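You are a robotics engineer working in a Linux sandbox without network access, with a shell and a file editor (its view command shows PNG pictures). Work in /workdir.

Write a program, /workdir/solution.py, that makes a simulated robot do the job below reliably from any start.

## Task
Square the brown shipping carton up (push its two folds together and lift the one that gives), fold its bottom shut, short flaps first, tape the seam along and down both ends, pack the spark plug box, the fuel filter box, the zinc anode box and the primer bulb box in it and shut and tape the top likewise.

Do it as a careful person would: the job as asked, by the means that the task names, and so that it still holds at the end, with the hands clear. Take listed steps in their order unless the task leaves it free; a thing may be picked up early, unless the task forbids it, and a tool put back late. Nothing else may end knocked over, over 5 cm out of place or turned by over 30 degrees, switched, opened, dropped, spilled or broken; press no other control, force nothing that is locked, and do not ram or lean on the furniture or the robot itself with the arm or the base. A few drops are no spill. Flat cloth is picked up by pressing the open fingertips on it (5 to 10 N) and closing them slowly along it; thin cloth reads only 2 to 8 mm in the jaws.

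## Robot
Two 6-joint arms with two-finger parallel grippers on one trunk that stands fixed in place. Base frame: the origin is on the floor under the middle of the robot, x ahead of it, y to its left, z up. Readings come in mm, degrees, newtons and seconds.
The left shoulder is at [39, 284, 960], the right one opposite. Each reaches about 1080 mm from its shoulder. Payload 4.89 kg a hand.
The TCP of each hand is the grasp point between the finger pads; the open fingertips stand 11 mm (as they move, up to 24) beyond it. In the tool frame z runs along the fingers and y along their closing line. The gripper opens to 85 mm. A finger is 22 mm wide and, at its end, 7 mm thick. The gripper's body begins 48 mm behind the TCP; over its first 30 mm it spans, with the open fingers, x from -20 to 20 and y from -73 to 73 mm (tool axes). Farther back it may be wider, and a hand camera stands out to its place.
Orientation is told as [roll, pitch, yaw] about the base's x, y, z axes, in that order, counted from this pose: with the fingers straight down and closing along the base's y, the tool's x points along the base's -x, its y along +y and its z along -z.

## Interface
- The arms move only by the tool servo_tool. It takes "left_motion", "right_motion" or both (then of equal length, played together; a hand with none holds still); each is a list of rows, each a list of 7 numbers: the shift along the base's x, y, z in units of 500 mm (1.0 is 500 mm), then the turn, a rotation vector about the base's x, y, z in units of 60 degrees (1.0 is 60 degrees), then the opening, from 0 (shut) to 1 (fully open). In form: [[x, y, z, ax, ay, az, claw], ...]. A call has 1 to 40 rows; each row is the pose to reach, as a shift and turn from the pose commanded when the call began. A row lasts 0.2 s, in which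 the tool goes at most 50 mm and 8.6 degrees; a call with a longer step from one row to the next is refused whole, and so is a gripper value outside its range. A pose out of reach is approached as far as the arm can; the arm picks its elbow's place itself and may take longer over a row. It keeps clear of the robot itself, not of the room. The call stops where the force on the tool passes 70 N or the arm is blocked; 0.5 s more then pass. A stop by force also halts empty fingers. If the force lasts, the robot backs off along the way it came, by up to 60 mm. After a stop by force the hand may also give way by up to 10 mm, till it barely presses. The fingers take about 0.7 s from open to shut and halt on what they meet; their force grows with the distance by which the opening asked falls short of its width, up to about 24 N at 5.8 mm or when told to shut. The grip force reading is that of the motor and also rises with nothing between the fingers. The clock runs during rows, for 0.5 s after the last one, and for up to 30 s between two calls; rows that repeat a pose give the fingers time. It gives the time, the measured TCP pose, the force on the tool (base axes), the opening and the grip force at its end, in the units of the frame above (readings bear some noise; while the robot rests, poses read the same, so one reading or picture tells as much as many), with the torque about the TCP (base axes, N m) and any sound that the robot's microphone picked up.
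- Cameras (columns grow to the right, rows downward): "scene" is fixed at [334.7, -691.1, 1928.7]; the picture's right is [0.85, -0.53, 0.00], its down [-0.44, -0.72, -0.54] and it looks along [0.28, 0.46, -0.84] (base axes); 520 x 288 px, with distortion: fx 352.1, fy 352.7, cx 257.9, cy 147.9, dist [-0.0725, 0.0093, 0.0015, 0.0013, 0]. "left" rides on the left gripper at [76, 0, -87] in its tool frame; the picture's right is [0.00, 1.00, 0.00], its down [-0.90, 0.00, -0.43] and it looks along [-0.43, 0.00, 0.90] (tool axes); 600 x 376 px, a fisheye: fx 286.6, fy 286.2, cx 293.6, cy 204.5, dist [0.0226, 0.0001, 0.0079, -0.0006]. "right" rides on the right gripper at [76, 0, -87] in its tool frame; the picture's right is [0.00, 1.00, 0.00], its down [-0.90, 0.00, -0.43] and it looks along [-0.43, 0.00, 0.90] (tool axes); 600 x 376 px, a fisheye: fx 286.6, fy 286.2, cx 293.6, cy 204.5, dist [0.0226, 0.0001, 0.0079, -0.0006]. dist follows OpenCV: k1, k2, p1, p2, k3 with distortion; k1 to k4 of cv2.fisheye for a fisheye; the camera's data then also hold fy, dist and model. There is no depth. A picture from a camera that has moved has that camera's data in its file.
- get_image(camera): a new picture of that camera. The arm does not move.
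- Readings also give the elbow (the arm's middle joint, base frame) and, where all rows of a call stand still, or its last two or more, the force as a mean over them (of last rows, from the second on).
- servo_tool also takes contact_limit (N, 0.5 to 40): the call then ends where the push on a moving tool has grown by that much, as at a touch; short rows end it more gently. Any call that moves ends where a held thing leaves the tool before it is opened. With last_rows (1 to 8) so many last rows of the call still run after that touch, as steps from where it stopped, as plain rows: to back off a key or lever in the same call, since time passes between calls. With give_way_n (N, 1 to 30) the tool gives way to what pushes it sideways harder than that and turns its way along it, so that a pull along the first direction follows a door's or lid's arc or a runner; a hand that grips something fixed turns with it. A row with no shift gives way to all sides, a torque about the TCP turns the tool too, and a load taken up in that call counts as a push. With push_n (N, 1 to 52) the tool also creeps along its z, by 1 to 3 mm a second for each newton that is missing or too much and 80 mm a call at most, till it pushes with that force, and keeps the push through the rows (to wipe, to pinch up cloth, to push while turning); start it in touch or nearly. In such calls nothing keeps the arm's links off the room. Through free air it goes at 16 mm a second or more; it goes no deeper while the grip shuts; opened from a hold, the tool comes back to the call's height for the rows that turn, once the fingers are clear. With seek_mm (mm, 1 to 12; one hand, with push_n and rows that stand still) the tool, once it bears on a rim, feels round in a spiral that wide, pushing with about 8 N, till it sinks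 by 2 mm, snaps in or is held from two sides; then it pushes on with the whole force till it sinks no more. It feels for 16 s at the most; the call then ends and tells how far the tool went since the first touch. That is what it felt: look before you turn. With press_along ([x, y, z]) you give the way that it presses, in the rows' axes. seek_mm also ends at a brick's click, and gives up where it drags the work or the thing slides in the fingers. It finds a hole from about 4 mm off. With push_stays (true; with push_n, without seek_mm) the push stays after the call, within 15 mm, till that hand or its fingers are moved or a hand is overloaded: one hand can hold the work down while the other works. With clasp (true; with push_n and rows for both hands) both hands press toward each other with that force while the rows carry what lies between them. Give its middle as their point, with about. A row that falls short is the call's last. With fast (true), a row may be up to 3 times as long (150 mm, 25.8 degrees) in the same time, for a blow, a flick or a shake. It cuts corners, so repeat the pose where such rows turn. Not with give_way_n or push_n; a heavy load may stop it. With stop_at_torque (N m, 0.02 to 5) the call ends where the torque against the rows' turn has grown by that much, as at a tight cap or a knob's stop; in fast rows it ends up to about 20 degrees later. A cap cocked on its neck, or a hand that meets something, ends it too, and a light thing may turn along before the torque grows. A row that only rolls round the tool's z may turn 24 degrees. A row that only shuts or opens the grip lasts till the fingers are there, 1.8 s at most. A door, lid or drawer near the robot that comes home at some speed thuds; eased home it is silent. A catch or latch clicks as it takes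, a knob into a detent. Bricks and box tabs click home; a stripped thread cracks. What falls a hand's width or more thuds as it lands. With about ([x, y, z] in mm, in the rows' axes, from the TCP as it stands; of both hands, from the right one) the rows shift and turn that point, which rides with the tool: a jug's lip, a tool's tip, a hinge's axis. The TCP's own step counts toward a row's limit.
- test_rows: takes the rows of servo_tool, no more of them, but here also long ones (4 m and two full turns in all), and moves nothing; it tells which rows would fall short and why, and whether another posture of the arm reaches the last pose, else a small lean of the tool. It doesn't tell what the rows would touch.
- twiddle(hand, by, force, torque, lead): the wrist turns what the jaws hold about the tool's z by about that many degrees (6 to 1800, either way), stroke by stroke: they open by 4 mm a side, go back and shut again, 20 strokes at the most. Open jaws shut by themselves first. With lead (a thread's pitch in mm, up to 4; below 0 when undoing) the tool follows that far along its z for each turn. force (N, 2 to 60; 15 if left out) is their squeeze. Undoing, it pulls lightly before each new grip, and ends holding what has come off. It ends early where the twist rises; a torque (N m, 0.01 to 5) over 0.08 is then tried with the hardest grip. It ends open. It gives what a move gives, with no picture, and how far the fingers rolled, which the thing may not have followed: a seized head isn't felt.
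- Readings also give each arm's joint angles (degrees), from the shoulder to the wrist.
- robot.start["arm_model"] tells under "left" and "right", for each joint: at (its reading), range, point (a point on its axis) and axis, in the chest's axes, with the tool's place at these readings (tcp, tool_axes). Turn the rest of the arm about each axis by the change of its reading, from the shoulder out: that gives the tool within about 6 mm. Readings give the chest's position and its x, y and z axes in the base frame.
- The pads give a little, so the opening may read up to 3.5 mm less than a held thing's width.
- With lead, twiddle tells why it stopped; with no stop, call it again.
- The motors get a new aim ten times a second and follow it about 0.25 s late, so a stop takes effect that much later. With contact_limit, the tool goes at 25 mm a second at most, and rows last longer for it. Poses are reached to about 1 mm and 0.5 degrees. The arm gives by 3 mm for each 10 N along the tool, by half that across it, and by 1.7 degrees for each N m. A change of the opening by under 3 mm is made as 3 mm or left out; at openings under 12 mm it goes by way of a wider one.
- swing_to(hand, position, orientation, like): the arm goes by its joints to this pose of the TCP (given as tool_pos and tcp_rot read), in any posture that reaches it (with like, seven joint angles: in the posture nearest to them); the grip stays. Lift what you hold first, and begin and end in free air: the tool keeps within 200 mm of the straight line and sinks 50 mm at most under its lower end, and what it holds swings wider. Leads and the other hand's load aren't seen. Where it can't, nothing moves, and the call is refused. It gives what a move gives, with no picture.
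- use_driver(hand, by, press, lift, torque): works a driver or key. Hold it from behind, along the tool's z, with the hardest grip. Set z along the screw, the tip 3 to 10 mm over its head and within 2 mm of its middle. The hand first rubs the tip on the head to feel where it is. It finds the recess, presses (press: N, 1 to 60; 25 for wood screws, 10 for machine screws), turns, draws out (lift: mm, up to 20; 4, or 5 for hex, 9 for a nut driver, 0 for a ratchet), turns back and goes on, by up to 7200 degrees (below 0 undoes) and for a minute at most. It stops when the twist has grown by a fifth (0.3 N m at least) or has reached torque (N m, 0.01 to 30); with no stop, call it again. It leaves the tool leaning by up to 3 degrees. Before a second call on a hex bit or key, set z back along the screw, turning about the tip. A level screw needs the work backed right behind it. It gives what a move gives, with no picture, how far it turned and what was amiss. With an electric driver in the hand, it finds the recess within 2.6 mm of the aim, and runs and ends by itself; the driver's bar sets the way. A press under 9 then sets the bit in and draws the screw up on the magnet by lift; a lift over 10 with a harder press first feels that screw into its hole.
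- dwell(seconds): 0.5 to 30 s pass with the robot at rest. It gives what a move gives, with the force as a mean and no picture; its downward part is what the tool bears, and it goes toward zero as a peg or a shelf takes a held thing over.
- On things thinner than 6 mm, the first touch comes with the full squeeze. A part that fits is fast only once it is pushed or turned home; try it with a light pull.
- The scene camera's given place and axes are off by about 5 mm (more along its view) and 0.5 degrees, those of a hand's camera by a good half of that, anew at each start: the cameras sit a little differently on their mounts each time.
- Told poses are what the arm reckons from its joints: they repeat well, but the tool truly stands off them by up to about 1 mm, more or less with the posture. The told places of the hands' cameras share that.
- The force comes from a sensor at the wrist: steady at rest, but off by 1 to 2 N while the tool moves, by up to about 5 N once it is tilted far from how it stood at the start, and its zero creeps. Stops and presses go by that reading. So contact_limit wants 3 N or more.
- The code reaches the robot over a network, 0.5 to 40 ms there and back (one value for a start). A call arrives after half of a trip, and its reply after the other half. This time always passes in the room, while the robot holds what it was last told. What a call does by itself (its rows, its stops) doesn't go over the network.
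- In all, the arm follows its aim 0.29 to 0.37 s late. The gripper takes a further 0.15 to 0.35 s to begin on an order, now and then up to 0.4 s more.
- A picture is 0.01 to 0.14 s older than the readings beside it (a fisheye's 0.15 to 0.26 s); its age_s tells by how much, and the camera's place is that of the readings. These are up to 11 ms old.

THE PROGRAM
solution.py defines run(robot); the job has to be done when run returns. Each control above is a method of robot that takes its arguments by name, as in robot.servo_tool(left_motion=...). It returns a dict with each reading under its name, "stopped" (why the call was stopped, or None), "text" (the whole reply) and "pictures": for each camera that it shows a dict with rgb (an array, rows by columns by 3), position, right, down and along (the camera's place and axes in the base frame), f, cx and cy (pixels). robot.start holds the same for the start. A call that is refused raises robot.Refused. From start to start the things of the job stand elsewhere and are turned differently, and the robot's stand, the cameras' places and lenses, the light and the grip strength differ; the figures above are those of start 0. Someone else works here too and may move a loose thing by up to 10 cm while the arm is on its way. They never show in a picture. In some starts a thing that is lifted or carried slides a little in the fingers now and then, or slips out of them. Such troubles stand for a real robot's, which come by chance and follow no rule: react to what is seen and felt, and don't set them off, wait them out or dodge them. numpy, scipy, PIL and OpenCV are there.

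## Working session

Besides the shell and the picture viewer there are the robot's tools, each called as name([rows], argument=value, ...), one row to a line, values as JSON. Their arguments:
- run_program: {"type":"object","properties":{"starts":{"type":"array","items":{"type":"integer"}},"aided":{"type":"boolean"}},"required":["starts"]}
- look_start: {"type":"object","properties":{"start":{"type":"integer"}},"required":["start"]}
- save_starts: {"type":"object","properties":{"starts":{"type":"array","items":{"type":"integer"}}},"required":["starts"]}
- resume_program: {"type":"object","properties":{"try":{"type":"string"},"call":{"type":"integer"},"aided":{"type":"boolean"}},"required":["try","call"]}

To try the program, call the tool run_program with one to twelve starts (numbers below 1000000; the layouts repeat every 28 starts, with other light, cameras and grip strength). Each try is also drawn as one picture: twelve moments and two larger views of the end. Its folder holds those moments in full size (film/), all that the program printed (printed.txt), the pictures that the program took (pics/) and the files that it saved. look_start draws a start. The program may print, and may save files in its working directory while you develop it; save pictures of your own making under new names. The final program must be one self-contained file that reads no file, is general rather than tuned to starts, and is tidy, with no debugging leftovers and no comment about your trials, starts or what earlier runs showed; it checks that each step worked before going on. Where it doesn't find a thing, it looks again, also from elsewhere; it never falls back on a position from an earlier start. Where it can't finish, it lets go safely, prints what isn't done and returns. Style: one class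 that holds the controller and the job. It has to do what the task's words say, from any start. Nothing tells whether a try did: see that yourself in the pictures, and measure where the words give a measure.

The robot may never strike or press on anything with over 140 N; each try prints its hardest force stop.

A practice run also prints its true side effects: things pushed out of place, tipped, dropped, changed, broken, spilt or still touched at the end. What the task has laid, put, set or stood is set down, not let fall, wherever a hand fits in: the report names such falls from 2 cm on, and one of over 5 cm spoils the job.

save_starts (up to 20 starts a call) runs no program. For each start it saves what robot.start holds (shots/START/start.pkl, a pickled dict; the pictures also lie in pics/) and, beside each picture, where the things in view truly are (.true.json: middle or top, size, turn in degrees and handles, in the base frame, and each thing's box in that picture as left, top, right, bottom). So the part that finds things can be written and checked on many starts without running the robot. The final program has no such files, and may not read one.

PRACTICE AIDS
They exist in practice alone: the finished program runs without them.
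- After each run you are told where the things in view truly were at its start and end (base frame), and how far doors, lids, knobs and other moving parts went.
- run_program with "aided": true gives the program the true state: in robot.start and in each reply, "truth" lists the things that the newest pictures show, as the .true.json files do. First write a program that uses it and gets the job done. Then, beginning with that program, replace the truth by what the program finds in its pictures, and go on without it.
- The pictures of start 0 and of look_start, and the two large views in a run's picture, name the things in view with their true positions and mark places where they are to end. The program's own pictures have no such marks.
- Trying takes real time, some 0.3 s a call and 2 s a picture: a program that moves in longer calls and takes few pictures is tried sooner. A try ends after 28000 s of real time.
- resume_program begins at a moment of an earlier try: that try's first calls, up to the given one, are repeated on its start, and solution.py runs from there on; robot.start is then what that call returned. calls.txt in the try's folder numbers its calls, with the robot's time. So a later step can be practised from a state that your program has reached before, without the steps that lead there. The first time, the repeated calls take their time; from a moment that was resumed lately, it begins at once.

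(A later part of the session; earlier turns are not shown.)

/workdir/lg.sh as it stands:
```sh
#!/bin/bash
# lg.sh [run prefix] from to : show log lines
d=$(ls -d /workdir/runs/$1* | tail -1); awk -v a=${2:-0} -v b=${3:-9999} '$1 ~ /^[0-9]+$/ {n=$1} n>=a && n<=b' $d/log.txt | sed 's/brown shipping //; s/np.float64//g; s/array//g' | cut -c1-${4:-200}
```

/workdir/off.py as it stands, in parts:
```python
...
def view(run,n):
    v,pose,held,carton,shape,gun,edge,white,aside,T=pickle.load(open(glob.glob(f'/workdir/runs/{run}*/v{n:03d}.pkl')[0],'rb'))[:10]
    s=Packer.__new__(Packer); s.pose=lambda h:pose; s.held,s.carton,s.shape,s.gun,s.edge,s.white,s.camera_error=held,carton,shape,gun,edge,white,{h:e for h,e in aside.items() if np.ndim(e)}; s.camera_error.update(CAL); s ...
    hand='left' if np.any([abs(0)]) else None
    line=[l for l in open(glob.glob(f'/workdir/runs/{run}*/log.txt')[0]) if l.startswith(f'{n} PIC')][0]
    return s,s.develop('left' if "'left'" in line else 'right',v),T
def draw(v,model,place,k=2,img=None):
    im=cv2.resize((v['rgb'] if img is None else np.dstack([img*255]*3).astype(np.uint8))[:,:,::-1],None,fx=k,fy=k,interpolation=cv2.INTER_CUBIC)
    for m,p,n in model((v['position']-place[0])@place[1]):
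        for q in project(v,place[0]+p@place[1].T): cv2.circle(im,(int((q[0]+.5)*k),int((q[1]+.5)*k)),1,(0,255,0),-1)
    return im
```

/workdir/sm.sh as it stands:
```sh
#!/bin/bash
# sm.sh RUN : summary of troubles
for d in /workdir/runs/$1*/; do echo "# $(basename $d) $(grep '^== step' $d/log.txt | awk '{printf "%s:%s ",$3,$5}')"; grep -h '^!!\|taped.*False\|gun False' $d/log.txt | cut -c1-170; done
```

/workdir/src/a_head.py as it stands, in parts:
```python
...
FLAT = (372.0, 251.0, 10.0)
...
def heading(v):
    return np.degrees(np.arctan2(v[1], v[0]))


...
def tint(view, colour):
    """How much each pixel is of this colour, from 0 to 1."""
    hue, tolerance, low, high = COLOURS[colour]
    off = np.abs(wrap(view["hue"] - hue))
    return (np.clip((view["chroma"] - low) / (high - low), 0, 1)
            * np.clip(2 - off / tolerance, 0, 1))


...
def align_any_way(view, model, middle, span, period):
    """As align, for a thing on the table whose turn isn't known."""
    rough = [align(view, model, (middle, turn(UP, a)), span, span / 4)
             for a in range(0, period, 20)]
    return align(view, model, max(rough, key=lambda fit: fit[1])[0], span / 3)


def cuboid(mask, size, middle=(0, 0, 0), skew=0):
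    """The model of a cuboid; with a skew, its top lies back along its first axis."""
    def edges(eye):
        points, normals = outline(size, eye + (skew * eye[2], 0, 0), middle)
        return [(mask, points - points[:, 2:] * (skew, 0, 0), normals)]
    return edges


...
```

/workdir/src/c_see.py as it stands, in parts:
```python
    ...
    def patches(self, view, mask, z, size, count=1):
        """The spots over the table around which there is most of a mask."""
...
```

run_program(starts=[4,9,13,23,2,21], aided=true)

```text
start 4: the program ran to its end; ended at 238 s after 114 calls; force stops 0; side effects: none; picture: runs/039_start4/film.png
truly, at the start (base frame, mm): spark plug box middle [681.0, 80.0, 754.0], turned -11.0 degrees; brown shipping carton inside top [856.0, -269.0, 818.0], turned -129.0 degrees; fuel filter box middle [839.0, 106.0, 760.0], turned -75.0 degrees; zinc anode box middle [753.0, -25.0, 755.0], turned 159.0 degrees; primer bulb box middle [925.0, -24.0, 761.0], turned 5.0 degrees; brown shipping carton right bottom flap middle [708.0, -387.0, 744.0], turned to -0.0 degrees (shut 90.0, open 0.0); brown shipping carton back bottom flap middle [727.0, -358.0, 751.0], turned to 0.0 degrees (shut 90.0, open 0.0); brown shipping carton back wall middle [796.0, -413.0, 751.0], turned to 178.0 degrees (shut 90.0, open 0.0)
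truly, at the end (base frame, mm): spark plug box middle [679.0, 211.0, 754.0], turned 0.0 degrees; brown shipping carton inside top [845.0, -257.0, 819.0], turned -125.0 degrees; fuel filter box middle [865.0, 187.0, 760.0], turned 87.0 degrees; zinc anode box middle [805.0, 233.0, 755.0], turned -175.0 degrees; primer bulb box middle [930.0, 269.0, 761.0], turned 59.0 degrees; brown shipping carton back bottom flap middle [723.0, -354.0, 751.0], turned to 0.0 degrees (shut 90.0, open 0.0); brown shipping carton right bottom flap middle [706.0, -385.0, 744.0], turned to -0.0 degrees (shut 90.0, open 0.0)
truly, parts that move: brown shipping carton right bottom flap turns from 90 (shut) to 0 (open) degrees: -0 at the start, -0 to -0 on the way, -0 at the end; brown shipping carton back bottom flap turns from 90 (shut) to 0 (open) degrees: 0 at the start, 0 to 0 on the way, 0 at the end; brown shipping carton back wall turns from 90 (shut) to 0 (open) degrees: 178 at the start, 178 to 178 on the way, 178 at the end; brown shipping carton left bottom flap turns from 90 (shut) to 0 (open) degrees: 0 at the start, 0 to 0.5 on the way, 0.4 at the end; brown shipping carton front bottom flap turns from 90 (shut) to 0 (open) degrees: 0 at the start, -0.1 to 0 on the way, -0 at the end; brown shipping carton left wall turns from 90 (shut) to 0 (open) degrees: 2 at the start, 2 to 2 on the way, 2 at the end; brown shipping carton left top flap turns from 90 (shut) to 0 (open) degrees: 0 at the start, 0 to 0 on the way, 0 at the end; brown shipping carton front top flap turns from 90 (shut) to 0 (open) degrees: 0 at the start, 0 to 0 on the way, 0 at the end
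Could not square the carton up: there is nothing firm under the fingers
Could not square the carton up: there is nothing firm under the fingers
Could not square the carton up: there is nothing firm under the fingers
Not done: square the carton up, stand the carton bottom up, turn the carton for taping, shut and tape the bottom, turn the carton back, lay the carton on its side, stand the carton upright, pack the spark plug box, pack the fuel filter box, pack the zinc anode box, pack the primer bulb box, turn the packed carton, shut and tape the top, clear the hands
calls 114 t 238.0 890,-297,742 -129.0 0 W2 B0,-0,-0,0 T0,-,0,0

start 9: the program ran to its end; ended at 125 s after 62 calls; force stops 0; side effects: none; picture: runs/039_start9/film.png
truly, at the start (base frame, mm): brown shipping carton middle [883.0, -220.0, 742.0], turned -79.0 degrees; spark plug box middle [797.0, -5.0, 754.0], turned -101.0 degrees; brown shipping carton inside top [839.0, -229.0, 818.0], turned -79.0 degrees; fuel filter box middle [828.0, 83.0, 760.0], turned -179.0 degrees; zinc anode box middle [914.0, 2.0, 755.0], turned -65.0 degrees; primer bulb box middle [1014.0, 162.0, 761.0], turned 103.0 degrees; brown shipping carton back bottom flap middle [824.0, -384.0, 751.0], turned to 0.0 degrees (shut 90.0, open 0.0); brown shipping carton front bottom flap middle [796.0, -237.0, 742.0], turned to 0.0 degrees (shut 90.0, open 0.0); brown shipping carton back wall middle [911.0, -367.0, 751.0], turned to 178.0 degrees (shut 90.0, open 0.0); brown shipping carton left bottom flap middle [793.0, -202.0, 748.0], turned to 0.0 degrees (shut 90.0, open 0.0); brown shipping carton left wall middle [876.0, -186.0, 748.0], turned to 2.0 degrees (shut 90.0, open 0.0); brown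 shipping carton back top flap middle [998.0, -351.0, 751.0], turned to 0.0 degrees (shut 90.0, open 0.0); red tape gun middle [1009.0, -564.0, 769.0], turned 12.0 degrees; brown shipping carton front top flap middle [970.0, -203.0, 742.0], turned to 0.0 degrees (shut 90.0, open 0.0)
truly, at the end (base frame, mm): brown shipping carton middle [883.0, -220.0, 742.0], turned -79.0 degrees; spark plug box middle [794.0, 300.0, 754.0], turned 0.0 degrees; brown shipping carton inside top [839.0, -229.0, 818.0], turned -79.0 degrees; fuel filter box middle [825.0, 210.0, 760.0], turned 0.0 degrees; zinc anode box middle [915.0, 161.0, 755.0], turned -65.0 degrees; primer bulb box middle [1014.0, 162.0, 761.0], turned 103.0 degrees
truly, parts that move: brown shipping carton back bottom flap turns from 90 (shut) to 0 (open) degrees: 0 at the start, 0 to 0 on the way, 0 at the end; brown shipping carton front bottom flap turns from 90 (shut) to 0 (open) degrees: 0 at the start, 0 to 0 on the way, 0 at the end; brown shipping carton back wall turns from 90 (shut) to 0 (open) degrees: 178 at the start, 178 to 178 on the way, 178 at the end; brown shipping carton left bottom flap turns from 90 (shut) to 0 (open) degrees: 0 at the start, 0 to 0 on the way, 0 at the end; brown shipping carton left wall turns from 90 (shut) to 0 (open) degrees: 2 at the start, 2 to 2 on the way, 2 at the end; brown shipping carton back top flap turns from 90 (shut) to 0 (open) degrees: 0 at the start, 0 to 0 on the way, 0 at the end; brown shipping carton front top flap turns from 90 (shut) to 0 (open) degrees: 0 at the start, 0 to 0 on the way, 0 at the end; brown shipping carton left top flap turns from 90 (shut) to 0 (open) degrees: 0 at the start, 0 to 0 on the way, 0 at the end
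Could not make room for the carton: a hand can't get there
Could not make room for the carton: a hand can't get there
Could not make room for the carton: a hand can't get there
Not done: make room for the carton, square the carton up, stand the carton bottom up, turn the carton for taping, shut and tape the bottom, turn the carton back, lay the carton on its side, stand the carton upright, pack the spark plug box, pack the fuel filter box, pack the zinc anode box, pack the primer bulb box, turn the packed carton, shut and tape the top, clear the hands
calls 62 t 124.8 883,-220,742 -79.0 0 W2 B0,-,0,0 T0,-,0,0

start 13: the program ran to its end; ended at 808 s after 354 calls; force stops 0; side effects: none; picture: runs/039_start13/film.png
truly, at the start (base frame, mm): brown shipping carton middle [734.0, -247.0, 742.0], turned -65.0 degrees; spark plug box middle [702.0, -21.0, 754.0], turned -59.0 degrees; brown shipping carton inside top [694.0, -265.0, 818.0], turned -65.0 degrees; fuel filter box middle [831.0, 96.0, 760.0], turned -54.0 degrees; zinc anode box middle [950.0, 32.0, 755.0], turned 73.0 degrees; primer bulb box middle [654.0, 147.0, 761.0], turned 57.0 degrees; brown shipping carton back bottom flap middle [717.0, -420.0, 751.0], turned to 0.0 degrees (shut 90.0, open 0.0); brown shipping carton front bottom flap middle [654.0, -284.0, 742.0], turned to 0.0 degrees (shut 90.0, open 0.0); brown shipping carton back wall middle [797.0, -382.0, 751.0], turned to 178.0 degrees (shut 90.0, open 0.0); brown shipping carton left bottom flap middle [642.0, -251.0, 748.0], turned to 0.0 degrees (shut 90.0, open 0.0); brown shipping carton left wall middle [720.0, -215.0, 748.0], turned to 2.0 degrees (shut 90.0, open 0.0); brown shipping carton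 back top flap middle [878.0, -345.0, 751.0], turned to 0.0 degrees (shut 90.0, open 0.0); red tape gun middle [842.0, -683.0, 769.0], turned -13.0 degrees; brown shipping carton front top flap middle [815.0, -209.0, 742.0], turned to 0.0 degrees (shut 90.0, open 0.0); brown shipping carton left top flap middle [797.0, -179.0, 748.0], turned to 0.0 degrees (shut 90.0, open 0.0)
truly, at the end (base frame, mm): brown shipping carton middle [668.0, -165.0, 866.0], turned -44.0 degrees; spark plug box middle [740.0, 261.0, 754.0], turned 52.0 degrees; brown shipping carton inside top [722.0, -110.0, 911.0], turned -44.0 degrees; fuel filter box middle [914.0, 300.0, 760.0], turned -115.0 degrees; zinc anode box middle [817.0, 298.0, 755.0], turned 75.0 degrees; primer bulb box middle [658.0, 209.0, 761.0], turned -179.0 degrees; brown shipping carton front bottom flap middle [695.0, -138.0, 917.0], turned to 89.9 degrees (shut 90.0, open 0.0); brown shipping carton right bottom flap middle [775.0, -162.0, 913.0], turned to 89.7 degrees (shut 90.0, open 0.0); brown shipping carton right wall middle [803.0, -189.0, 866.0], turned to 89.5 degrees (shut 90.0, open 0.0); brown shipping carton back bottom flap middle [750.0, -83.0, 917.0], turned to 89.9 degrees (shut 90.0, open 0.0); brown shipping carton left bottom flap middle [670.0, -59.0, 913.0], turned to 89.7 degrees (shut 90.0, open 0.0)
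truly, parts that move: brown shipping carton back bottom flap turns from 90 (shut) to 0 (open) degrees: 0 at the start, -0.1 to 90.3 on the way, 89.9 at the end; brown shipping carton front bottom flap turns from 90 (shut) to 0 (open) degrees: 0 at the start, 0 to 90.3 on the way, 89.9 at the end; brown shipping carton back wall turns from 90 (shut) to 0 (open) degrees: 178 at the start, 45 to 178 on the way, 90.5 at the end; brown shipping carton left bottom flap turns from 90 (shut) to 0 (open) degrees: 0 at the start, 0 to 92.9 on the way, 89.7 at the end; brown shipping carton left wall turns from 90 (shut) to 0 (open) degrees: 2 at the start, 2 to 135 on the way, 89.5 at the end; brown shipping carton back top flap turns from 90 (shut) to 0 (open) degrees: 0 at the start, -0.7 to 2.1 on the way, 2 at the end; brown shipping carton front top flap turns from 90 (shut) to 0 (open) degrees: 0 at the start, -0.5 to 1.7 on the way, -0.4 at the end; brown shipping carton left top flap turns from 90 (shut) to 0 (open) degrees: 0 at the start, 0 to 0.4 on the way, 0.2 at the end
Could not make room for the carton: a hand can't get there
Could not shut and tape the bottom: the tape doesn't run all the way
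Could not shut and tape the bottom: the tape doesn't run all the way
Could not shut and tape the bottom: the tape doesn't run all the way
Not done: shut and tape the bottom, turn the carton back, lay the carton on its side, stand the carton upright, pack the spark plug box, pack the fuel filter box, pack the zinc anode box, pack the primer bulb box, turn the packed carton, shut and tape the top, clear the hands
calls 354 t 807.7 668,-165,866 -44.0 90 W90 B90,90,90,90 T0,-0,-0,2

start 23: the program ran to its end; ended at 101 s after 52 calls; force stops 0; side effects: none; picture: runs/039_start23/film.png
truly, at the start (base frame, mm): brown shipping carton middle [746.0, -164.0, 742.0], turned -9.0 degrees; spark plug box middle [674.0, 195.0, 754.0], turned -94.0 degrees; brown shipping carton inside top [739.0, -208.0, 818.0], turned -9.0 degrees; fuel filter box middle [755.0, 340.0, 760.0], turned 177.0 degrees; zinc anode box middle [748.0, 106.0, 755.0], turned -94.0 degrees; primer bulb box middle [891.0, 60.0, 761.0], turned 13.0 degrees; brown shipping carton left bottom flap middle [698.0, -242.0, 748.0], turned to 0.0 degrees (shut 90.0, open 0.0); brown shipping carton left wall middle [712.0, -158.0, 748.0], turned to 2.0 degrees (shut 90.0, open 0.0); brown shipping carton front bottom flap middle [732.0, -251.0, 742.0], turned to 0.0 degrees (shut 90.0, open 0.0); brown shipping carton left top flap middle [726.0, -74.0, 748.0], turned to 0.0 degrees (shut 90.0, open 0.0); brown shipping carton front top flap middle [761.0, -76.0, 742.0], turned to 0.0 degrees (shut 90.0, open 0.0); red tape gun middle [801.0, -428.0, 769.0], turned 36.0 degrees; brown shipping carton back bottom flap middle [880.0, -275.0, 751.0], turned to 0.0 degrees (shut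 90.0, open 0.0); brown shipping carton back wall middle [894.0, -188.0, 751.0], turned to 178.0 degrees (shut 90.0, open 0.0); brown shipping carton back top flap middle [909.0, -100.0, 751.0], turned to 0.0 degrees (shut 90.0, open 0.0)
truly, at the end (base frame, mm): spark plug box middle [635.0, 360.0, 754.0], turned 90.0 degrees; brown shipping carton inside top [739.0, -208.0, 818.0], turned -9.0 degrees; fuel filter box middle [755.0, 340.0, 760.0], turned 177.0 degrees; zinc anode box middle [875.0, 255.0, 755.0], turned 0.0 degrees; primer bulb box middle [891.0, 60.0, 761.0], turned 13.0 degrees
truly, parts that move: brown shipping carton left bottom flap turns from 90 (shut) to 0 (open) degrees: 0 at the start, 0 to 0 on the way, 0 at the end; brown shipping carton left wall turns from 90 (shut) to 0 (open) degrees: 2 at the start, 2 to 2 on the way, 2 at the end; brown shipping carton front bottom flap turns from 90 (shut) to 0 (open) degrees: 0 at the start, 0 to 0 on the way, 0 at the end; brown shipping carton left top flap turns from 90 (shut) to 0 (open) degrees: 0 at the start, 0 to 0 on the way, 0 at the end; brown shipping carton front top flap turns from 90 (shut) to 0 (open) degrees: 0 at the start, 0 to 0 on the way, 0 at the end; brown shipping carton back bottom flap turns from 90 (shut) to 0 (open) degrees: 0 at the start, 0 to 0 on the way, 0 at the end; brown shipping carton back wall turns from 90 (shut) to 0 (open) degrees: 178 at the start, 178 to 178 on the way, 178 at the end; brown shipping carton back top flap turns from 90 (shut) to 0 (open) degrees: 0 at the start, 0 to 0 on the way, 0 at the end
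Could not make room for the carton: a hand can't get there
Could not make room for the carton: a hand can't get there
Could not make room for the carton: a hand can't get there
Not done: make room for the carton, square the carton up, stand the carton bottom up, turn the carton for taping, shut and tape the bottom, turn the carton back, lay the carton on its side, stand the carton upright, pack the spark plug box, pack the fuel filter box, pack the zinc anode box, pack the primer bulb box, turn the packed carton, shut and tape the top, clear the hands
calls 52 t 100.5 746,-164,742 -9.0 0 W2 B0,-,0,0 T0,-0,0,0

start 2: the program ran to its end; ended at 83 s after 40 calls; force stops 0; side effects: none; picture: runs/039_start2/film.png
truly, at the start (base frame, mm): brown shipping carton middle [740.0, -147.0, 742.0], turned -67.0 degrees; spark plug box middle [799.0, 163.0, 754.0], turned -113.0 degrees; brown shipping carton inside top [699.0, -165.0, 818.0], turned -67.0 degrees; fuel filter box middle [762.0, 292.0, 760.0], turned -69.0 degrees; zinc anode box middle [849.0, 45.0, 755.0], turned -157.0 degrees; primer bulb box middle [923.0, 169.0, 761.0], turned 35.0 degrees; brown shipping carton left bottom flap middle [648.0, -149.0, 748.0], turned to 0.0 degrees (shut 90.0, open 0.0); brown shipping carton front bottom flap middle [659.0, -182.0, 742.0], turned to 0.0 degrees (shut 90.0, open 0.0); brown shipping carton back bottom flap middle [718.0, -320.0, 751.0], turned to 0.0 degrees (shut 90.0, open 0.0); brown shipping carton left wall middle [726.0, -115.0, 748.0], turned to 2.0 degrees (shut 90.0, open 0.0); brown shipping carton back wall middle [799.0, -285.0, 751.0], turned to 178.0 degrees (shut 90.0, open 0.0); brown shipping carton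 left top flap middle [804.0, -81.0, 748.0], turned to 0.0 degrees (shut 90.0, open 0.0); brown shipping carton front top flap middle [822.0, -112.0, 742.0], turned to 0.0 degrees (shut 90.0, open 0.0); brown shipping carton back top flap middle [881.0, -250.0, 751.0], turned to 0.0 degrees (shut 90.0, open 0.0)
truly, at the end (base frame, mm): brown shipping carton middle [740.0, -147.0, 742.0], turned -67.0 degrees; spark plug box middle [863.0, 287.0, 754.0], turned -90.0 degrees; brown shipping carton inside top [699.0, -165.0, 818.0], turned -67.0 degrees; fuel filter box middle [762.0, 292.0, 760.0], turned -69.0 degrees; zinc anode box middle [849.0, 45.0, 755.0], turned -157.0 degrees; primer bulb box middle [923.0, 169.0, 761.0], turned 35.0 degrees
truly, parts that move: brown shipping carton left bottom flap turns from 90 (shut) to 0 (open) degrees: 0 at the start, 0 to 0 on the way, 0 at the end; brown shipping carton front bottom flap turns from 90 (shut) to 0 (open) degrees: 0 at the start, 0 to 0 on the way, 0 at the end; brown shipping carton back bottom flap turns from 90 (shut) to 0 (open) degrees: 0 at the start, 0 to 0 on the way, 0 at the end; brown shipping carton left wall turns from 90 (shut) to 0 (open) degrees: 2 at the start, 2 to 2 on the way, 2 at the end; brown shipping carton back wall turns from 90 (shut) to 0 (open) degrees: 178 at the start, 178 to 178 on the way, 178 at the end; brown shipping carton left top flap turns from 90 (shut) to 0 (open) degrees: 0 at the start, 0 to 0 on the way, 0 at the end; brown shipping carton front top flap turns from 90 (shut) to 0 (open) degrees: 0 at the start, 0 to 0 on the way, 0 at the end; brown shipping carton back top flap turns from 90 (shut) to 0 (open) degrees: 0 at the start, 0 to 0 on the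 way, 0 at the end
Could not make room for the carton: a hand can't get there
Could not make room for the carton: a hand can't get there
Could not make room for the carton: a hand can't get there
Not done: make room for the carton, square the carton up, stand the carton bottom up, turn the carton for taping, shut and tape the bottom, turn the carton back, lay the carton on its side, stand the carton upright, pack the spark plug box, pack the fuel filter box, pack the zinc anode box, pack the primer bulb box, turn the packed carton, shut and tape the top, clear the hands
calls 40 t 83.2 740,-147,742 -67.0 0 W2 B0,-,0,0 T0,-,0,0

start 21: the program ran to its end; ended at 74 s after 51 calls; force stops 0; side effects: none; picture: runs/039_start21/film.png
truly, at the start (base frame, mm): brown shipping carton middle [818.0, -153.0, 742.0], turned -87.0 degrees; spark plug box middle [758.0, 38.0, 754.0], turned 30.0 degrees; brown shipping carton inside top [774.0, -155.0, 818.0], turned -87.0 degrees; fuel filter box middle [778.0, 239.0, 760.0], turned -159.0 degrees; zinc anode box middle [887.0, 34.0, 755.0], turned -101.0 degrees; primer bulb box middle [986.0, 220.0, 761.0], turned 133.0 degrees; brown shipping carton back bottom flap middle [737.0, -307.0, 751.0], turned to 0.0 degrees (shut 90.0, open 0.0); brown shipping carton front bottom flap middle [730.0, -157.0, 742.0], turned to 0.0 degrees (shut 90.0, open 0.0); brown shipping carton left bottom flap middle [732.0, -122.0, 748.0], turned to 0.0 degrees (shut 90.0, open 0.0); brown shipping carton back wall middle [825.0, -302.0, 751.0], turned to 178.0 degrees (shut 90.0, open 0.0); brown shipping carton left wall middle [817.0, -118.0, 748.0], turned to 2.0 degrees (shut 90.0, open 0.0)
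truly, at the end (base frame, mm): brown shipping carton middle [818.0, -153.0, 742.0], turned -87.0 degrees; spark plug box middle [758.0, 38.0, 754.0], turned 30.0 degrees; brown shipping carton inside top [774.0, -155.0, 818.0], turned -87.0 degrees; fuel filter box middle [778.0, 239.0, 760.0], turned -159.0 degrees; zinc anode box middle [887.0, 34.0, 755.0], turned -101.0 degrees; primer bulb box middle [986.0, 220.0, 761.0], turned 133.0 degrees
truly, parts that move: brown shipping carton back bottom flap turns from 90 (shut) to 0 (open) degrees: 0 at the start, 0 to 0 on the way, 0 at the end; brown shipping carton front bottom flap turns from 90 (shut) to 0 (open) degrees: 0 at the start, 0 to 0 on the way, 0 at the end; brown shipping carton left bottom flap turns from 90 (shut) to 0 (open) degrees: 0 at the start, 0 to 0 on the way, 0 at the end; brown shipping carton back wall turns from 90 (shut) to 0 (open) degrees: 178 at the start, 178 to 178 on the way, 178 at the end; brown shipping carton left wall turns from 90 (shut) to 0 (open) degrees: 2 at the start, 2 to 2 on the way, 2 at the end; brown shipping carton back top flap turns from 90 (shut) to 0 (open) degrees: 0 at the start, 0 to 0 on the way, 0 at the end
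Could not find the things: the flat carton is not to be seen
Could not find the things: the flat carton is not to be seen
Could not find the things: the flat carton is not to be seen
Not done: find the things, make room for the carton, square the carton up, stand the carton bottom up, turn the carton for taping, shut and tape the bottom, turn the carton back, lay the carton on its side, stand the carton upright, pack the spark plug box, pack the fuel filter box, pack the zinc anode box, pack the primer bulb box, turn the packed carton, shut and tape the top, clear the hands
calls 51 t 74.0 818,-153,742 -87.0 0 W2 B0,-,0,0 T-,-,-,0
```

```bash
cd /workdir; ./sm.sh 039 | cut -c1-110; for k in 9 23 2 13; do echo "## $k"; grep -B3 -m1 '^!!' runs/039_start$k/log.txt | sed 's/array//g; s/ R .*//' | cut -c1-150; done; echo "## 4"; grep -B11 -m1 '^!!' runs/039_start4/log.txt | sed 's/array//g; s/ W2.*//' | cut -c1-170; cat runs/039_start9/calls.txt | tail -3 | cut -c1-300
```

```text
# 039_start13 0:0 1:3 2:66 3:97 4:105 5:113 99:354 
!! call 38 make room for the carton RuntimeError("a hand can't get there")
   taped -1 False
!! call 197 shut and tape the bottom RuntimeError("the tape doesn't run all the way")
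   taped -1 False
!! call 271 shut and tape the bottom RuntimeError("the tape doesn't run all the way")
   taped -1 False
!! call 348 shut and tape the bottom RuntimeError("the tape doesn't run all the way")
# 039_start2 0:0 1:3 99:40 
!! call 16 make room for the carton RuntimeError("a hand can't get there")
!! call 25 make room for the carton RuntimeError("a hand can't get there")
!! call 34 make room for the carton RuntimeError("a hand can't get there")
# 039_start21 0:0 99:51 
!! call 11 find the things RuntimeError('the flat carton is not to be seen')
!! call 28 find the things RuntimeError('the flat carton is not to be seen')
!! call 45 find the things RuntimeError('the flat carton is not to be seen')
# 039_start23 0:0 1:3 99:52 
!! call 28 make room for the carton RuntimeError("a hand can't get there")
!! call 37 make room for the carton RuntimeError("a hand can't get there")
!! call 46 make room for the carton RuntimeError("a hand can't get there")
# 039_start4 0:0 1:3 2:59 99:114 
!! call 72 square the carton up RuntimeError('there is nothing firm under the fingers')
!! call 90 square the carton up RuntimeError('there is nothing firm under the fingers')
!! call 108 square the carton up RuntimeError('there is nothing firm under the fingers')
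# 039_start9 0:0 1:3 99:62 
!! call 38 make room for the carton RuntimeError("a hand can't get there")
!! call 47 make room for the carton RuntimeError("a hand can't get there")
!! call 56 make room for the carton RuntimeError("a hand can't get there")
## 9
    zinc anode box (([912.7, 159.7, 755. ]), np.float64(115.5), (75.0, 48.0, 30.0)) [915.0, 161.0, 755.0] -65.0
    primer bulb box (([1010.4,  160.9,  761. ]), np.float64(102.4), (90.0, 45.0, 42.0)) [1014.0, 162.0, 761.0] 103.0
38 t83 pick_box:694>travel:405 L 883,167,1055 F -0.1,0.1,0.5 g64
!! call 38 make room for the carton RuntimeError("a hand can't get there")
## 23
    zinc anode box (([876. , 254.9, 755. ]), np.float64(0.9), (75.0, 48.0, 30.0)) [875.0, 255.0, 755.0] 0.0
    primer bulb box (([891.8,  59.9, 761. ]), np.float64(11.7), (90.0, 45.0, 42.0)) [891.0, 60.0, 761.0] 13.0
28 t59 pick_box:694>travel:405 L 842,73,1068 F 0.0,0.4,-0.7 g61
!! call 28 make room for the carton RuntimeError("a hand can't get there")
## 2
    zinc anode box (([850.1,  42.2, 755. ]), np.float64(22.2), (75.0, 48.0, 30.0)) [849.0, 45.0, 755.0] -157.0
    primer bulb box (([923.8, 166.5, 761. ]), np.float64(34.2), (90.0, 45.0, 42.0)) [923.0, 169.0, 761.0] 35.0
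16 t33 pick_box:694>travel:405 L 840,57,1057 F -0.1,0.2,-0.2 g64
!! call 16 make room for the carton RuntimeError("a hand can't get there")
## 13
36 t72 set_down:728>grip:386 L 916,282,776 F 0.1,0.4,0.2 g58
37 t73 clear_table:642>put_box:722 L 915,282,836 F 0.8,0.8,-1.0 g58
38 t75 search:572>travel:405 L 915,283,1034 F 0.5,0.3,-0.2 g58
!! call 38 make room for the carton RuntimeError("a hand can't get there")
## 4
   flat (([ 839.6, -355.2,  745. ]), np.float64(51.5)) 890,-297,742 -129.0 0
63 t130 drag:657>travel:405 L 852,-160,836 F -1.0,-1.4,1.5 g0 R 816,-543,836 F 0.1,1.1,0.6 g0 | 890,-297,742 -129.0 0
64 t133 lay_ready:778>drag:659 L 851,-160,780 F -0.9,-2.0,1.4 g0 R 816,-543,780 F 0.4,0.7,1.1 g0 | 890,-297,742 -129.0 0
65 t134 drag:661>press:399 L 852,-160,777 F 0.0,-1.8,1.7 g0 R 816,-542,777 F -0.4,0.8,1.2 g0 | 890,-297,742 -129.0 0
66 t135 drag:661>press:399 L 852,-160,774 F -0.5,-1.5,2.3 g0 R 816,-543,774 F 0.4,1.0,1.8 g0 | 890,-297,742 -129.0 0
67 t136 drag:661>press:399 L 852,-160,773 F -0.8,-1.2,5.2 g0 R 817,-543,774 F -1.1,1.3,6.3 g0 | 890,-297,742 -129.0 0
68 t137 drag:661>press:399 L 852,-160,772 F -0.9,-0.8,6.8 g0 R 817,-543,774 F -1.7,1.4,8.7 g0 | 890,-297,742 -129.0 0
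69 t138 drag:661>press:399 L 852,-161,772 F -1.1,-0.9,7.3 g0 R 817,-542,775 F -1.6,1.1,9.4 g0 | 890,-297,742 -129.0 0
70 t139 drag:661>press:399 L 852,-160,771 F -1.4,-1.2,7.9 g0 R 817,-543,776 F -1.7,1.8,10.7 g0 | 890,-297,742 -129.0 0
71 t140 drag:661>press:399 L 852,-160,770 F -1.3,-1.2,7.2 g0 R 817,-543,776 F -1.7,1.3,9.2 g0 | 890,-297,742 -129.0 0
72 t142 drag:661>press:399 L 852,-161,770 F -1.9,-0.7,8.5 g0 R 817,-542,776 F -1.4,1.4,9.5 g0 | 890,-297,742 -129.0 0
!! call 72 square the carton up RuntimeError('there is nothing firm under the fingers')
60 120.6 s servo_tool
61 121.7 s servo_tool
62 124.8 s servo_tool
```

```bash
cd /workdir && grep "PIC" runs/039_start13/log.txt | grep check_tape | cut -d' ' -f1 | tr '\n' ' '; python3 t19.py 039_start13 $(grep "PIC" runs/039_start13/log.txt | grep check_tape | cut -d' ' -f1 | head -4) | cut -c1-330; grep "^   roll\|heard" runs/039_start13/log.txt | sed 's/.*heard/heard/' | head -45 | tr '\n' ';' | sed 's/;heard/ heard/g; s/  */ /g' | tr ';' '\n'
```

```text
196 197 270 271 347 348 196 0.788135593220339 [-1.1  1.9  0. ] 1.0
-200: 0.90/0.36 h67/64 | -150: 0.97/0.36 h68/64 | -100: 1.03/0.36 h69/64 | -50: 1.02/0.36 h69/65 | -10: 0.96/0.36 h68/64 | 10: 0.78/0.37 h64/62 | 20: 0.75/0.39 h63/62 | 30: 0.75/0.39 h63/62 | 40: 0.74/0.40 h62/62 | 50: 0.72/0.39 h62/63 | 60: 0.71/0.40 h62/63 | 70: 0.48/0.40 h61/63 | 80: 0.39/0.39 h62/62 | 
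197 0.8791208791208791 [-0.8 -0.3  0. ] -1.0
-200: 0.00/0.00 h0/0 | -150: 0.79/0.40 h64/64 | -100: 0.81/0.40 h64/64 | -50: 0.83/0.40 h64/64 | -10: 0.39/0.39 h63/63 | 10: 0.47/0.46 h62/63 | 20: 0.48/0.48 h62/63 | 30: 0.48/0.48 h63/63 | 40: 0.52/0.47 h63/63 | 50: 0.83/0.48 h63/63 | 60: 0.82/0.48 h63/63 | 70: 0.51/0.48 h62/63 | 80: 0.47/0.48 h63/63 | 
270 0.7542372881355932 [-2.   0.3  0. ] 1.0
-200: 0.89/0.36 h67/63 | -150: 0.99/0.36 h68/64 | -100: 1.04/0.36 h69/64 | -50: 1.02/0.36 h69/64 | -10: 0.97/0.35 h68/64 | 10: 0.81/0.37 h64/62 | 20: 0.77/0.39 h64/62 | 30: 0.78/0.40 h63/62 | 40: 0.75/0.40 h63/62 | 50: 0.73/0.40 h63/63 | 60: 0.74/0.40 h62/62 | 70: 0.47/0.39 h63/62 | 80: 0.39/0.39 h62/63 | 
271 0.8901098901098901 [-1.8 -1.3  0. ] -1.0
-200: 0.00/0.00 h0/0 | -150: 0.80/0.40 h64/64 | -100: 0.83/0.41 h64/64 | -50: 0.85/0.40 h65/64 | -10: 0.40/0.40 h63/63 | 10: 0.48/0.47 h63/63 | 20: 0.49/0.49 h63/63 | 30: 0.49/0.49 h63/63 | 40: 0.53/0.49 h63/63 | 50: 0.85/0.50 h63/63 | 60: 0.86/0.49 h64/63 | 70: 0.52/0.49 h63/63 | 80: 0.49/0.49 h63/63 | 
heard: rip 
 roll [-125.5 -45. -90. 20. ] at [-126.1 -0.3 -43.2] pe [0. 0.] F [-6.7 -0.5 0.3]
 roll [-125.5 -45. -90. 20. ] at [-126.2 0.1 -42.7] pe [-3.6 0. ] F [-3.7 -0.1 -0.3]
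 roll [-125.5 -12. -90. 20. ] at [-126. 0.1 -9.6] pe [-3.2 0. ] F [-3.8 0.2 -0.6]
 roll [-98. 12. 0. 20.] at [-103.3 -0.2 16.6] pe [-2.9 6. ] F [-0.4 0. 0.4]
 roll [-98. 12. 0. 20.] at [-102.6 -0.5 15.1] pe [-2.9 3.9] F [-0.9 -0.4 1.7]
 roll [-98. 12. 0. 20.] at [-101.7 -0.5 14.6] pe [-2.9 2.5] F [-0.9 0.2 3.6] heard: snap, rip 
 roll [-65. 12. 0. 14.3] at [-68.5 0.5 14.5] pe [-2.9 2.3] F [-0.3 0. 3.3] heard: rip 
 roll [-30. 12. 0. 7.6] at [-32.4 -0.6 14.7] pe [-2.9 1.9] F [-0.3 0.3 3.5] heard: rip 
 roll [10. 12. 0. 0.] at [ 8. 0.3 14.8] pe [-2.9 1.7] F [-0.8 0. 5. ] heard: rip 
 roll [ 40. 12. 0. -20.] at [38.5 0.3 15.3] pe [-2.9 2. ] F [-0.1 -0.1 6.7]
 roll [ 40. 12. 0. -20.] at [38.7 0.5 15.4] pe [-2.9 2.8] F [0.1 0.3 4.6] heard: rip 
 roll [ 70. 12. 0. -40.] at [69.8 0.6 15.1] pe [-2.9 2.9] F [-0.2 0.1 5.5] heard: rip 
 roll [100. 12. 0. -60.] at [100.1 1.1 14.7] pe [-2.9 3.9] F [-0.5 0.4 5.5]
 roll [125.5 -22. 90. -60. ] at [125.7 0.2 -12.6] pe [3.1 5.6] F [ 2.3 -0. 0.2]
 roll [125.5 -22. 90. -60. ] at [125.8 0.7 -13.2] pe [1.6 5.6] F [ 2.5 -0.1 0.5]
 roll [125.5 -22. 90. -60. ] at [125.2 0.7 -13.7] pe [0.3 5.6] F [ 3.7 -0. 0.2] heard: rip, rip 
 roll [125.5 -50. 90. -60. ] at [124.8 0.7 -41.6] pe [0.1 5.6] F [4. 0.1 0.7]
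 roll [125.5 -50. 90. -55. ] at [124.3 -0.7 -41.5] pe [0. 5.6] F [ 3.3 0.5 -0.2]
 roll [125.5 -50. 90. -50. ] at [123.6 0.8 -41.2] pe [0. 5.6] F [ 4.2 0. -0.2]
 roll [125.5 -50. 90. -45. ] at [123.2 0. -41.6] pe [0. 5.6] F [ 3.2 -0.4 -0.5] heard: snap 
 roll [125.5 -50. 90. -40. ] at [124.1 -0.9 -41.8] pe [0. 5.6] F [ 5.7 -0.6 1.3] heard: rip 
 roll [-125.5 -45. -90. 20. ] at [-127.2 -3.6 -44.4] pe [0. 0.] F [-5.8 -0.1 0.9]
 roll [-125.5 -12. -90. 20. ] at [-127. -2.5 -10.6] pe [-2.5 0. ] F [-3.5 0.4 -0.2]
 roll [-98. 12. 0. 20.] at [-103.3 -2.6 14.9] pe [-1.7 6. ] F [-0.1 0. 0.1]
 roll [-98. 12. 0. 20.] at [-102.7 -3.2 13.9] pe [-1.7 3.7] F [-0.5 -0.1 3.2] heard: snap, rip 
 roll [-65. 12. 0. 14.3] at [-68.7 -1.7 13.7] pe [-1.7 3.2] F [-0.3 0.1 2.1] heard: rip 
 roll [-65. 12. 0. 14.3] at [-68.7 -1.9 13.7] pe [-1.7 2.3] F [-0.8 0.2 5.1]
 roll [-30. 12. 0. 7.6] at [-32.7 -2.3 14.1] pe [-1.7 2.8] F [-1. 0.2 2.8] heard: rip, rip 
 roll [10. 12. 0. 0.] at [ 7.5 -2.1 14.2] pe [-1.7 2.4] F [-1.2 0.1 3.8] heard: rip 
 roll [ 40. 12. 0. -20.] at [38.5 -1.7 14.8] pe [-1.7 2.3] F [-0.7 0. 5.4] heard: rip 
```

View /workdir/o.png

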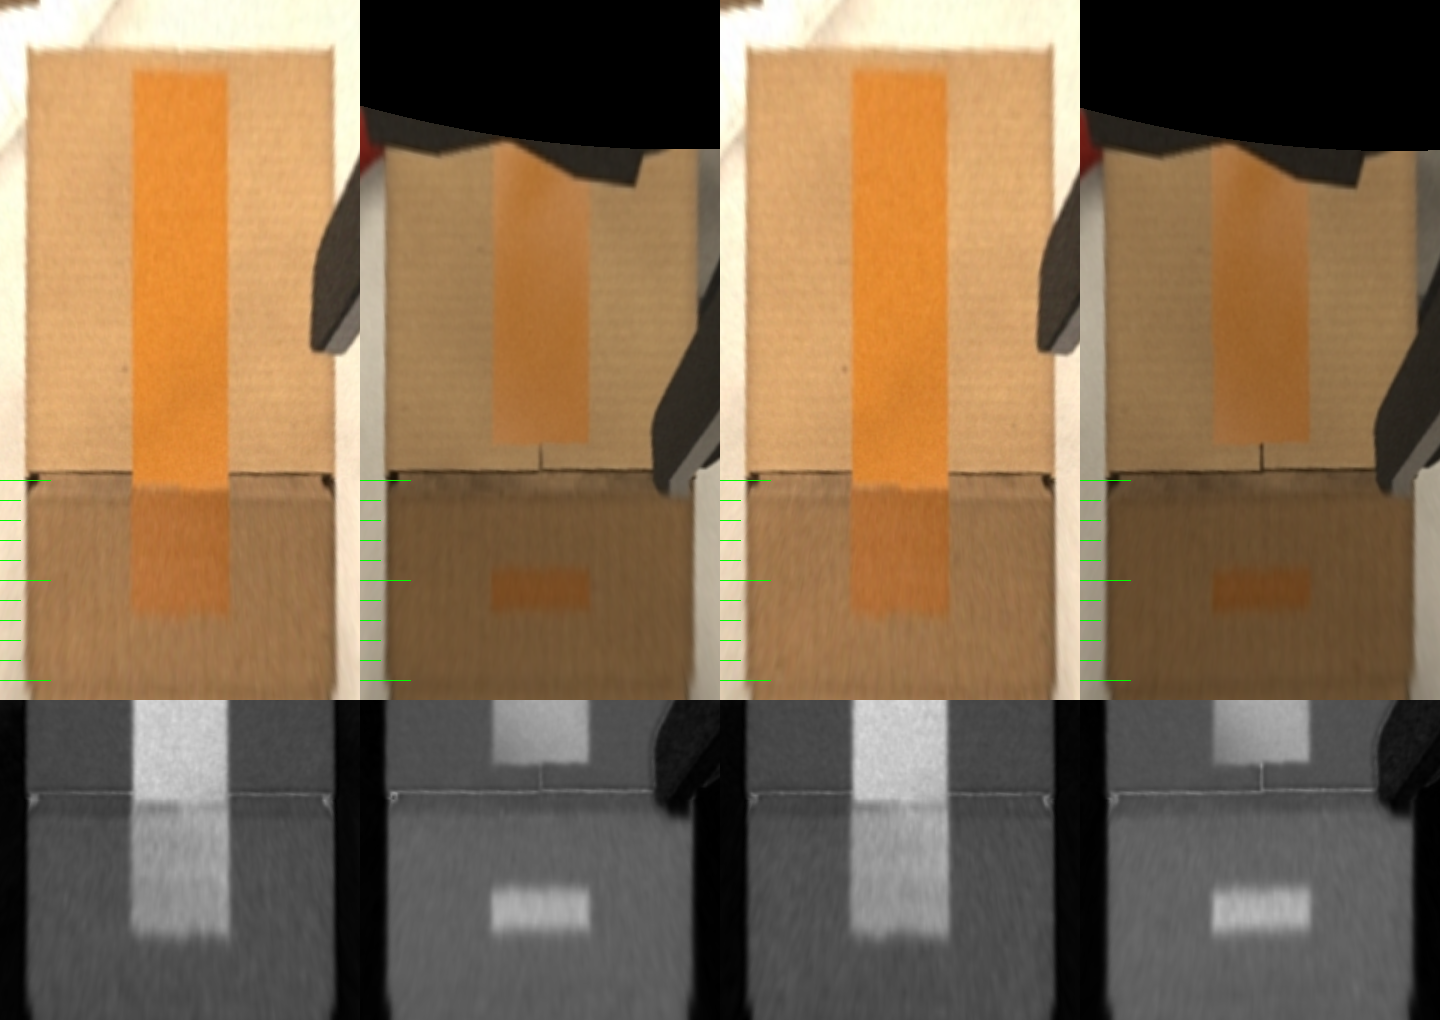

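```bash
cd /workdir && ./lg.sh 039_start4 78 108 | sed 's/ W2.*//; s/drag:...>//' | grep -v "^  *File\|PIC" | cut -c1-130 | head -24; cat > t20.py <<'E'
from off import *
import sys
ims=[]
for n in map(int,sys.argv[2:]):
    s,v,T=view(sys.argv[1],n); brown=tint(v,'brown')
    for spot in s.patches(v,brown,745,260):
        p,f=align_any_way(v,cuboid(brown,FLAT),spot,40,180); print(n,s.edge,spot,p[0],heading(p[1][:,0]),f)
    ims.append(np.vstack([draw(v,cuboid(brown,FLAT),p,1),draw(v,cuboid(brown,FLAT),p,1,brown)]))
cv2.imwrite('o.png',np.hstack(ims))
E
grep PIC runs/039_start21/log.txt | head -6 | cut -c1-40; python3 t20.py 039_start21 3 5 7
```

```text
78 t161 let_go:1143>travel:405 L 627,399,1184 F -0.2,-0.9,0.6 g85 R 627,-400,1184 F -0.2,0.8,0.6 g85 | 890,-297,742 -129.0 0
-- square the carton up
79 t163 search:572>travel:405 L 628,400,1184 F 0.0,-0.4,0.8 g85 R 757,-355,1184 F 0.0,0.8,0.3 g85 | 890,-297,742 -129.0 0
   flat (([ 837.4, -352.4,  745. ]), (52.6)) 890,-297,742 -129.0 0
81 t168 travel:405 L 846,-158,836 F -1.1,-1.5,2.0 g0 R 818,-540,836 F 0.0,1.0,1.2 g0 | 890,-297,742 -129.0 0
82 t171 lay_ready:778>drag:659 L 846,-158,780 F -0.8,-1.6,1.5 g0 R 817,-540,780 F -0.1,0.6,0.8 g0 | 890,-297,742 -129.0 0
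83 t172 press:399 L 846,-158,776 F -0.8,-1.4,1.7 g0 R 818,-540,777 F -0.1,0.4,0.9 g0 | 890,-297,742 -129.0 0
84 t174 press:399 L 846,-158,774 F -0.3,-1.9,3.4 g0 R 817,-540,774 F -0.1,0.3,4.1 g0 | 890,-297,742 -129.0 0
85 t175 press:399 L 846,-158,772 F -0.3,-1.8,5.7 g0 R 817,-540,775 F -0.7,0.8,7.5 g0 | 890,-297,742 -129.0 0
86 t176 press:399 L 846,-158,772 F -0.6,-1.6,6.9 g0 R 817,-540,775 F -1.7,1.1,9.4 g0 | 890,-297,742 -129.0 0
87 t177 press:399 L 846,-158,771 F -0.5,-1.5,7.5 g0 R 817,-540,775 F -1.6,1.1,10.4 g0 | 890,-297,742 -129.0 0
88 t178 press:399 L 846,-158,770 F -0.9,-1.4,7.9 g0 R 818,-540,776 F -2.4,1.1,11.0 g0 | 890,-297,742 -129.0 0
89 t179 press:399 L 846,-158,770 F -1.0,-1.2,8.0 g0 R 818,-540,776 F -1.9,1.0,9.0 g0 | 890,-297,742 -129.0 0
90 t180 press:399 L 846,-158,770 F -1.5,-1.1,9.3 g0 R 818,-540,776 F -1.3,1.0,9.0 g0 | 890,-297,742 -129.0 0
!! call 90 square the carton up RuntimeError('there is nothing firm under the fingers')
91 t183 let_go:1133>grip:386 L 846,-158,770 F -1.6,-1.0,9.4 g0 R 818,-540,778 F 1.0,0.7,3.8 g17 | 890,-297,742 -129.0 0
92 t185 logged:1231>let_go:1134 L 846,-158,770 F -1.7,-0.8,9.7 g0 R 815,-540,796 F 0.1,0.8,0.9 g17 | 890,-297,742 -129.0 0
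93 t189 let_go:1143>travel:405 L 846,-158,770 F -1.2,-0.9,9.6 g0 R 628,-400,1185 F -0.1,0.9,0.9 g85 | 890,-297,742 -129.0 0
94 t192 let_go:1133>grip:386 L 846,-157,773 F -1.5,-0.7,5.8 g17 R 628,-400,1185 F 0.1,0.8,1.0 g85 | 890,-297,742 -129.0 0
95 t194 logged:1231>let_go:1134 L 837,-151,786 F -0.6,-2.1,0.8 g17 R 628,-400,1184 F 0.0,0.9,0.8 g85 | 890,-297,742 -129.0 0
96 t199 let_go:1143>travel:405 L 626,400,1185 F -0.1,-0.9,0.7 g85 R 628,-400,1184 F 0.2,0.7,0.9 g85 | 890,-297,742 -129.0 0
-- square the carton up
97 t201 search:572>travel:405 L 627,400,1185 F -0.3,-1.0,0.6 g85 R 755,-352,1185 F 0.6,0.7,1.0 g85 | 890,-297,742 -129.0 0
   flat (([ 839.6, -346.4,  745. ]), (54.7)) 890,-297,742 -129.0 0
2 PIC ['left'] go:1249>survey:582
3 PIC ['right'] survey:583>search:573
5 PIC ['right'] survey:584>search:573
7 PIC ['right'] survey:584>search:573
9 PIC ['right'] survey:584>search:573
11 PIC ['right'] survey:584>search:573
3 676.0 [ 732. -212.  745.] [ 819.6 -233.8  745. ] 93.32500195764119 0.3333333333333333
5 676.0 [ 780. -208.  745.] [ 829.6 -145.3  745. ] 123.14641734303191 0.06097560975609756
7 676.0 [ 776. -208.  745.] [ 826.7 -176.9  745. ] 125.95558085283335 0.047619047619047616
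```

View /workdir/o.png

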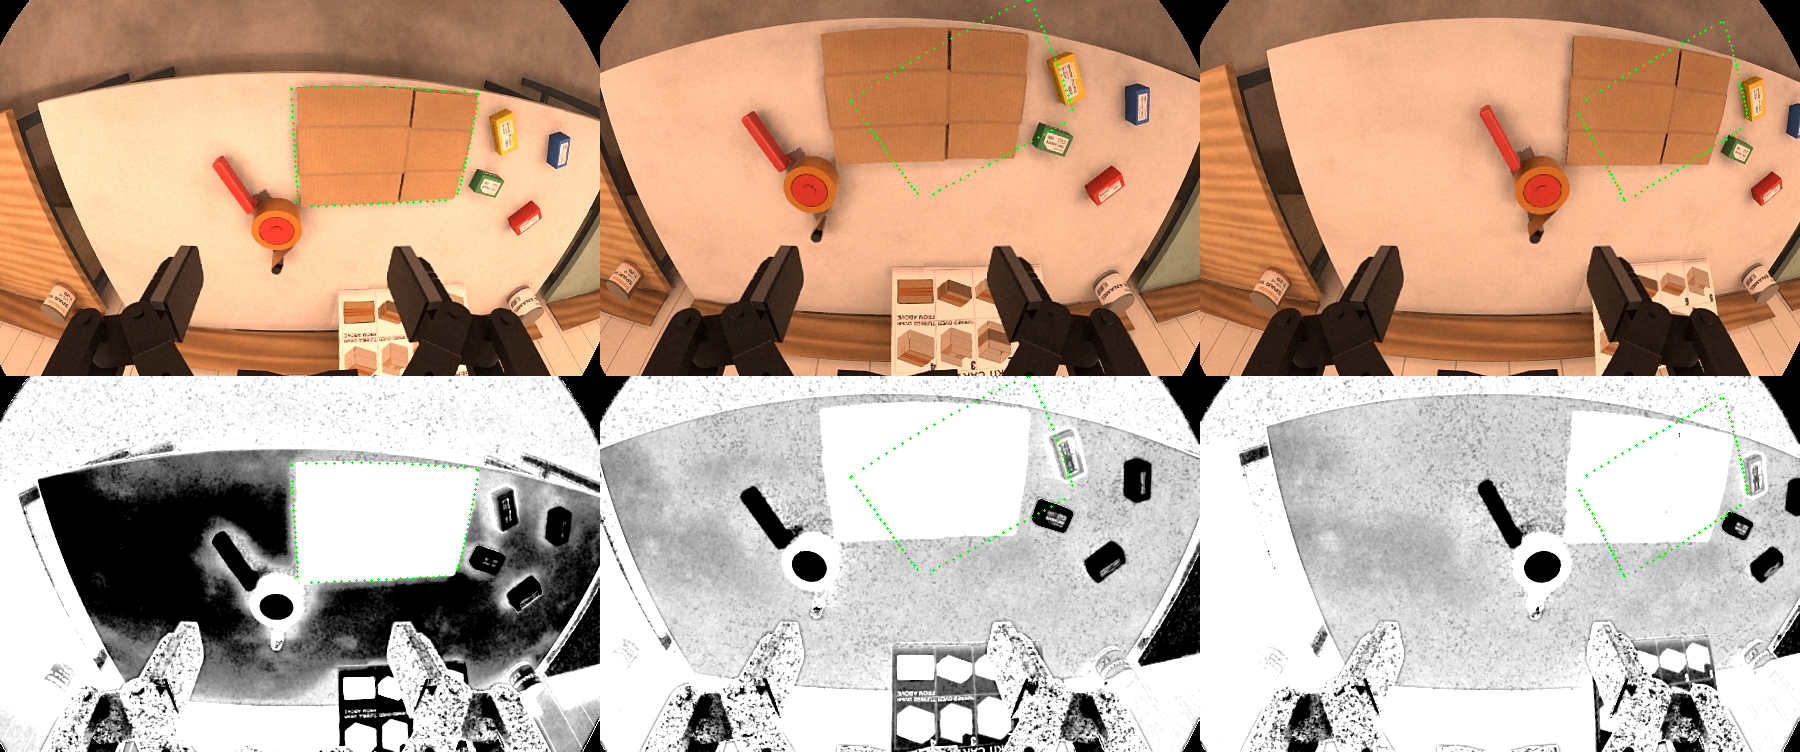

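save_starts(starts=[100,101,102,103,104,105,106,107,108,109,110,111,112,113,114,115,116,117,118,119])

```text
shots/100: start.pkl, pics/000_scene.true.json, pics/000_right.true.json, pics/000_left.true.json
shots/101: start.pkl, pics/000_scene.true.json, pics/000_right.true.json, pics/000_left.true.json
shots/102: start.pkl, pics/000_scene.true.json, pics/000_right.true.json, pics/000_left.true.json
shots/103: start.pkl, pics/000_scene.true.json, pics/000_right.true.json, pics/000_left.true.json
shots/104: start.pkl, pics/000_scene.true.json, pics/000_right.true.json, pics/000_left.true.json
shots/105: start.pkl, pics/000_scene.true.json, pics/000_right.true.json, pics/000_left.true.json
shots/106: start.pkl, pics/000_scene.true.json, pics/000_right.true.json, pics/000_left.true.json
shots/107: start.pkl, pics/000_scene.true.json, pics/000_right.true.json, pics/000_left.true.json
shots/108: start.pkl, pics/000_scene.true.json, pics/000_right.true.json, pics/000_left.true.json
shots/109: start.pkl, pics/000_scene.true.json, pics/000_right.true.json, pics/000_left.true.json
shots/110: start.pkl, pics/000_scene.true.json, pics/000_right.true.json, pics/000_left.true.json
shots/111: start.pkl, pics/000_scene.true.json, pics/000_right.true.json, pics/000_left.true.json
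shots/112: start.pkl, pics/000_scene.true.json, pics/000_right.true.json, pics/000_left.true.json
shots/113: start.pkl, pics/000_scene.true.json, pics/000_right.true.json, pics/000_left.true.json
shots/114: start.pkl, pics/000_scene.true.json, pics/000_right.true.json, pics/000_left.true.json
shots/115: start.pkl, pics/000_scene.true.json, pics/000_right.true.json, pics/000_left.true.json
shots/116: start.pkl, pics/000_scene.true.json, pics/000_right.true.json, pics/000_left.true.json
shots/117: start.pkl, pics/000_scene.true.json, pics/000_right.true.json, pics/000_left.true.json
shots/118: start.pkl, pics/000_scene.true.json, pics/000_right.true.json, pics/000_left.true.json
shots/119: start.pkl, pics/000_scene.true.json, pics/000_right.true.json, pics/000_left.true.json
```

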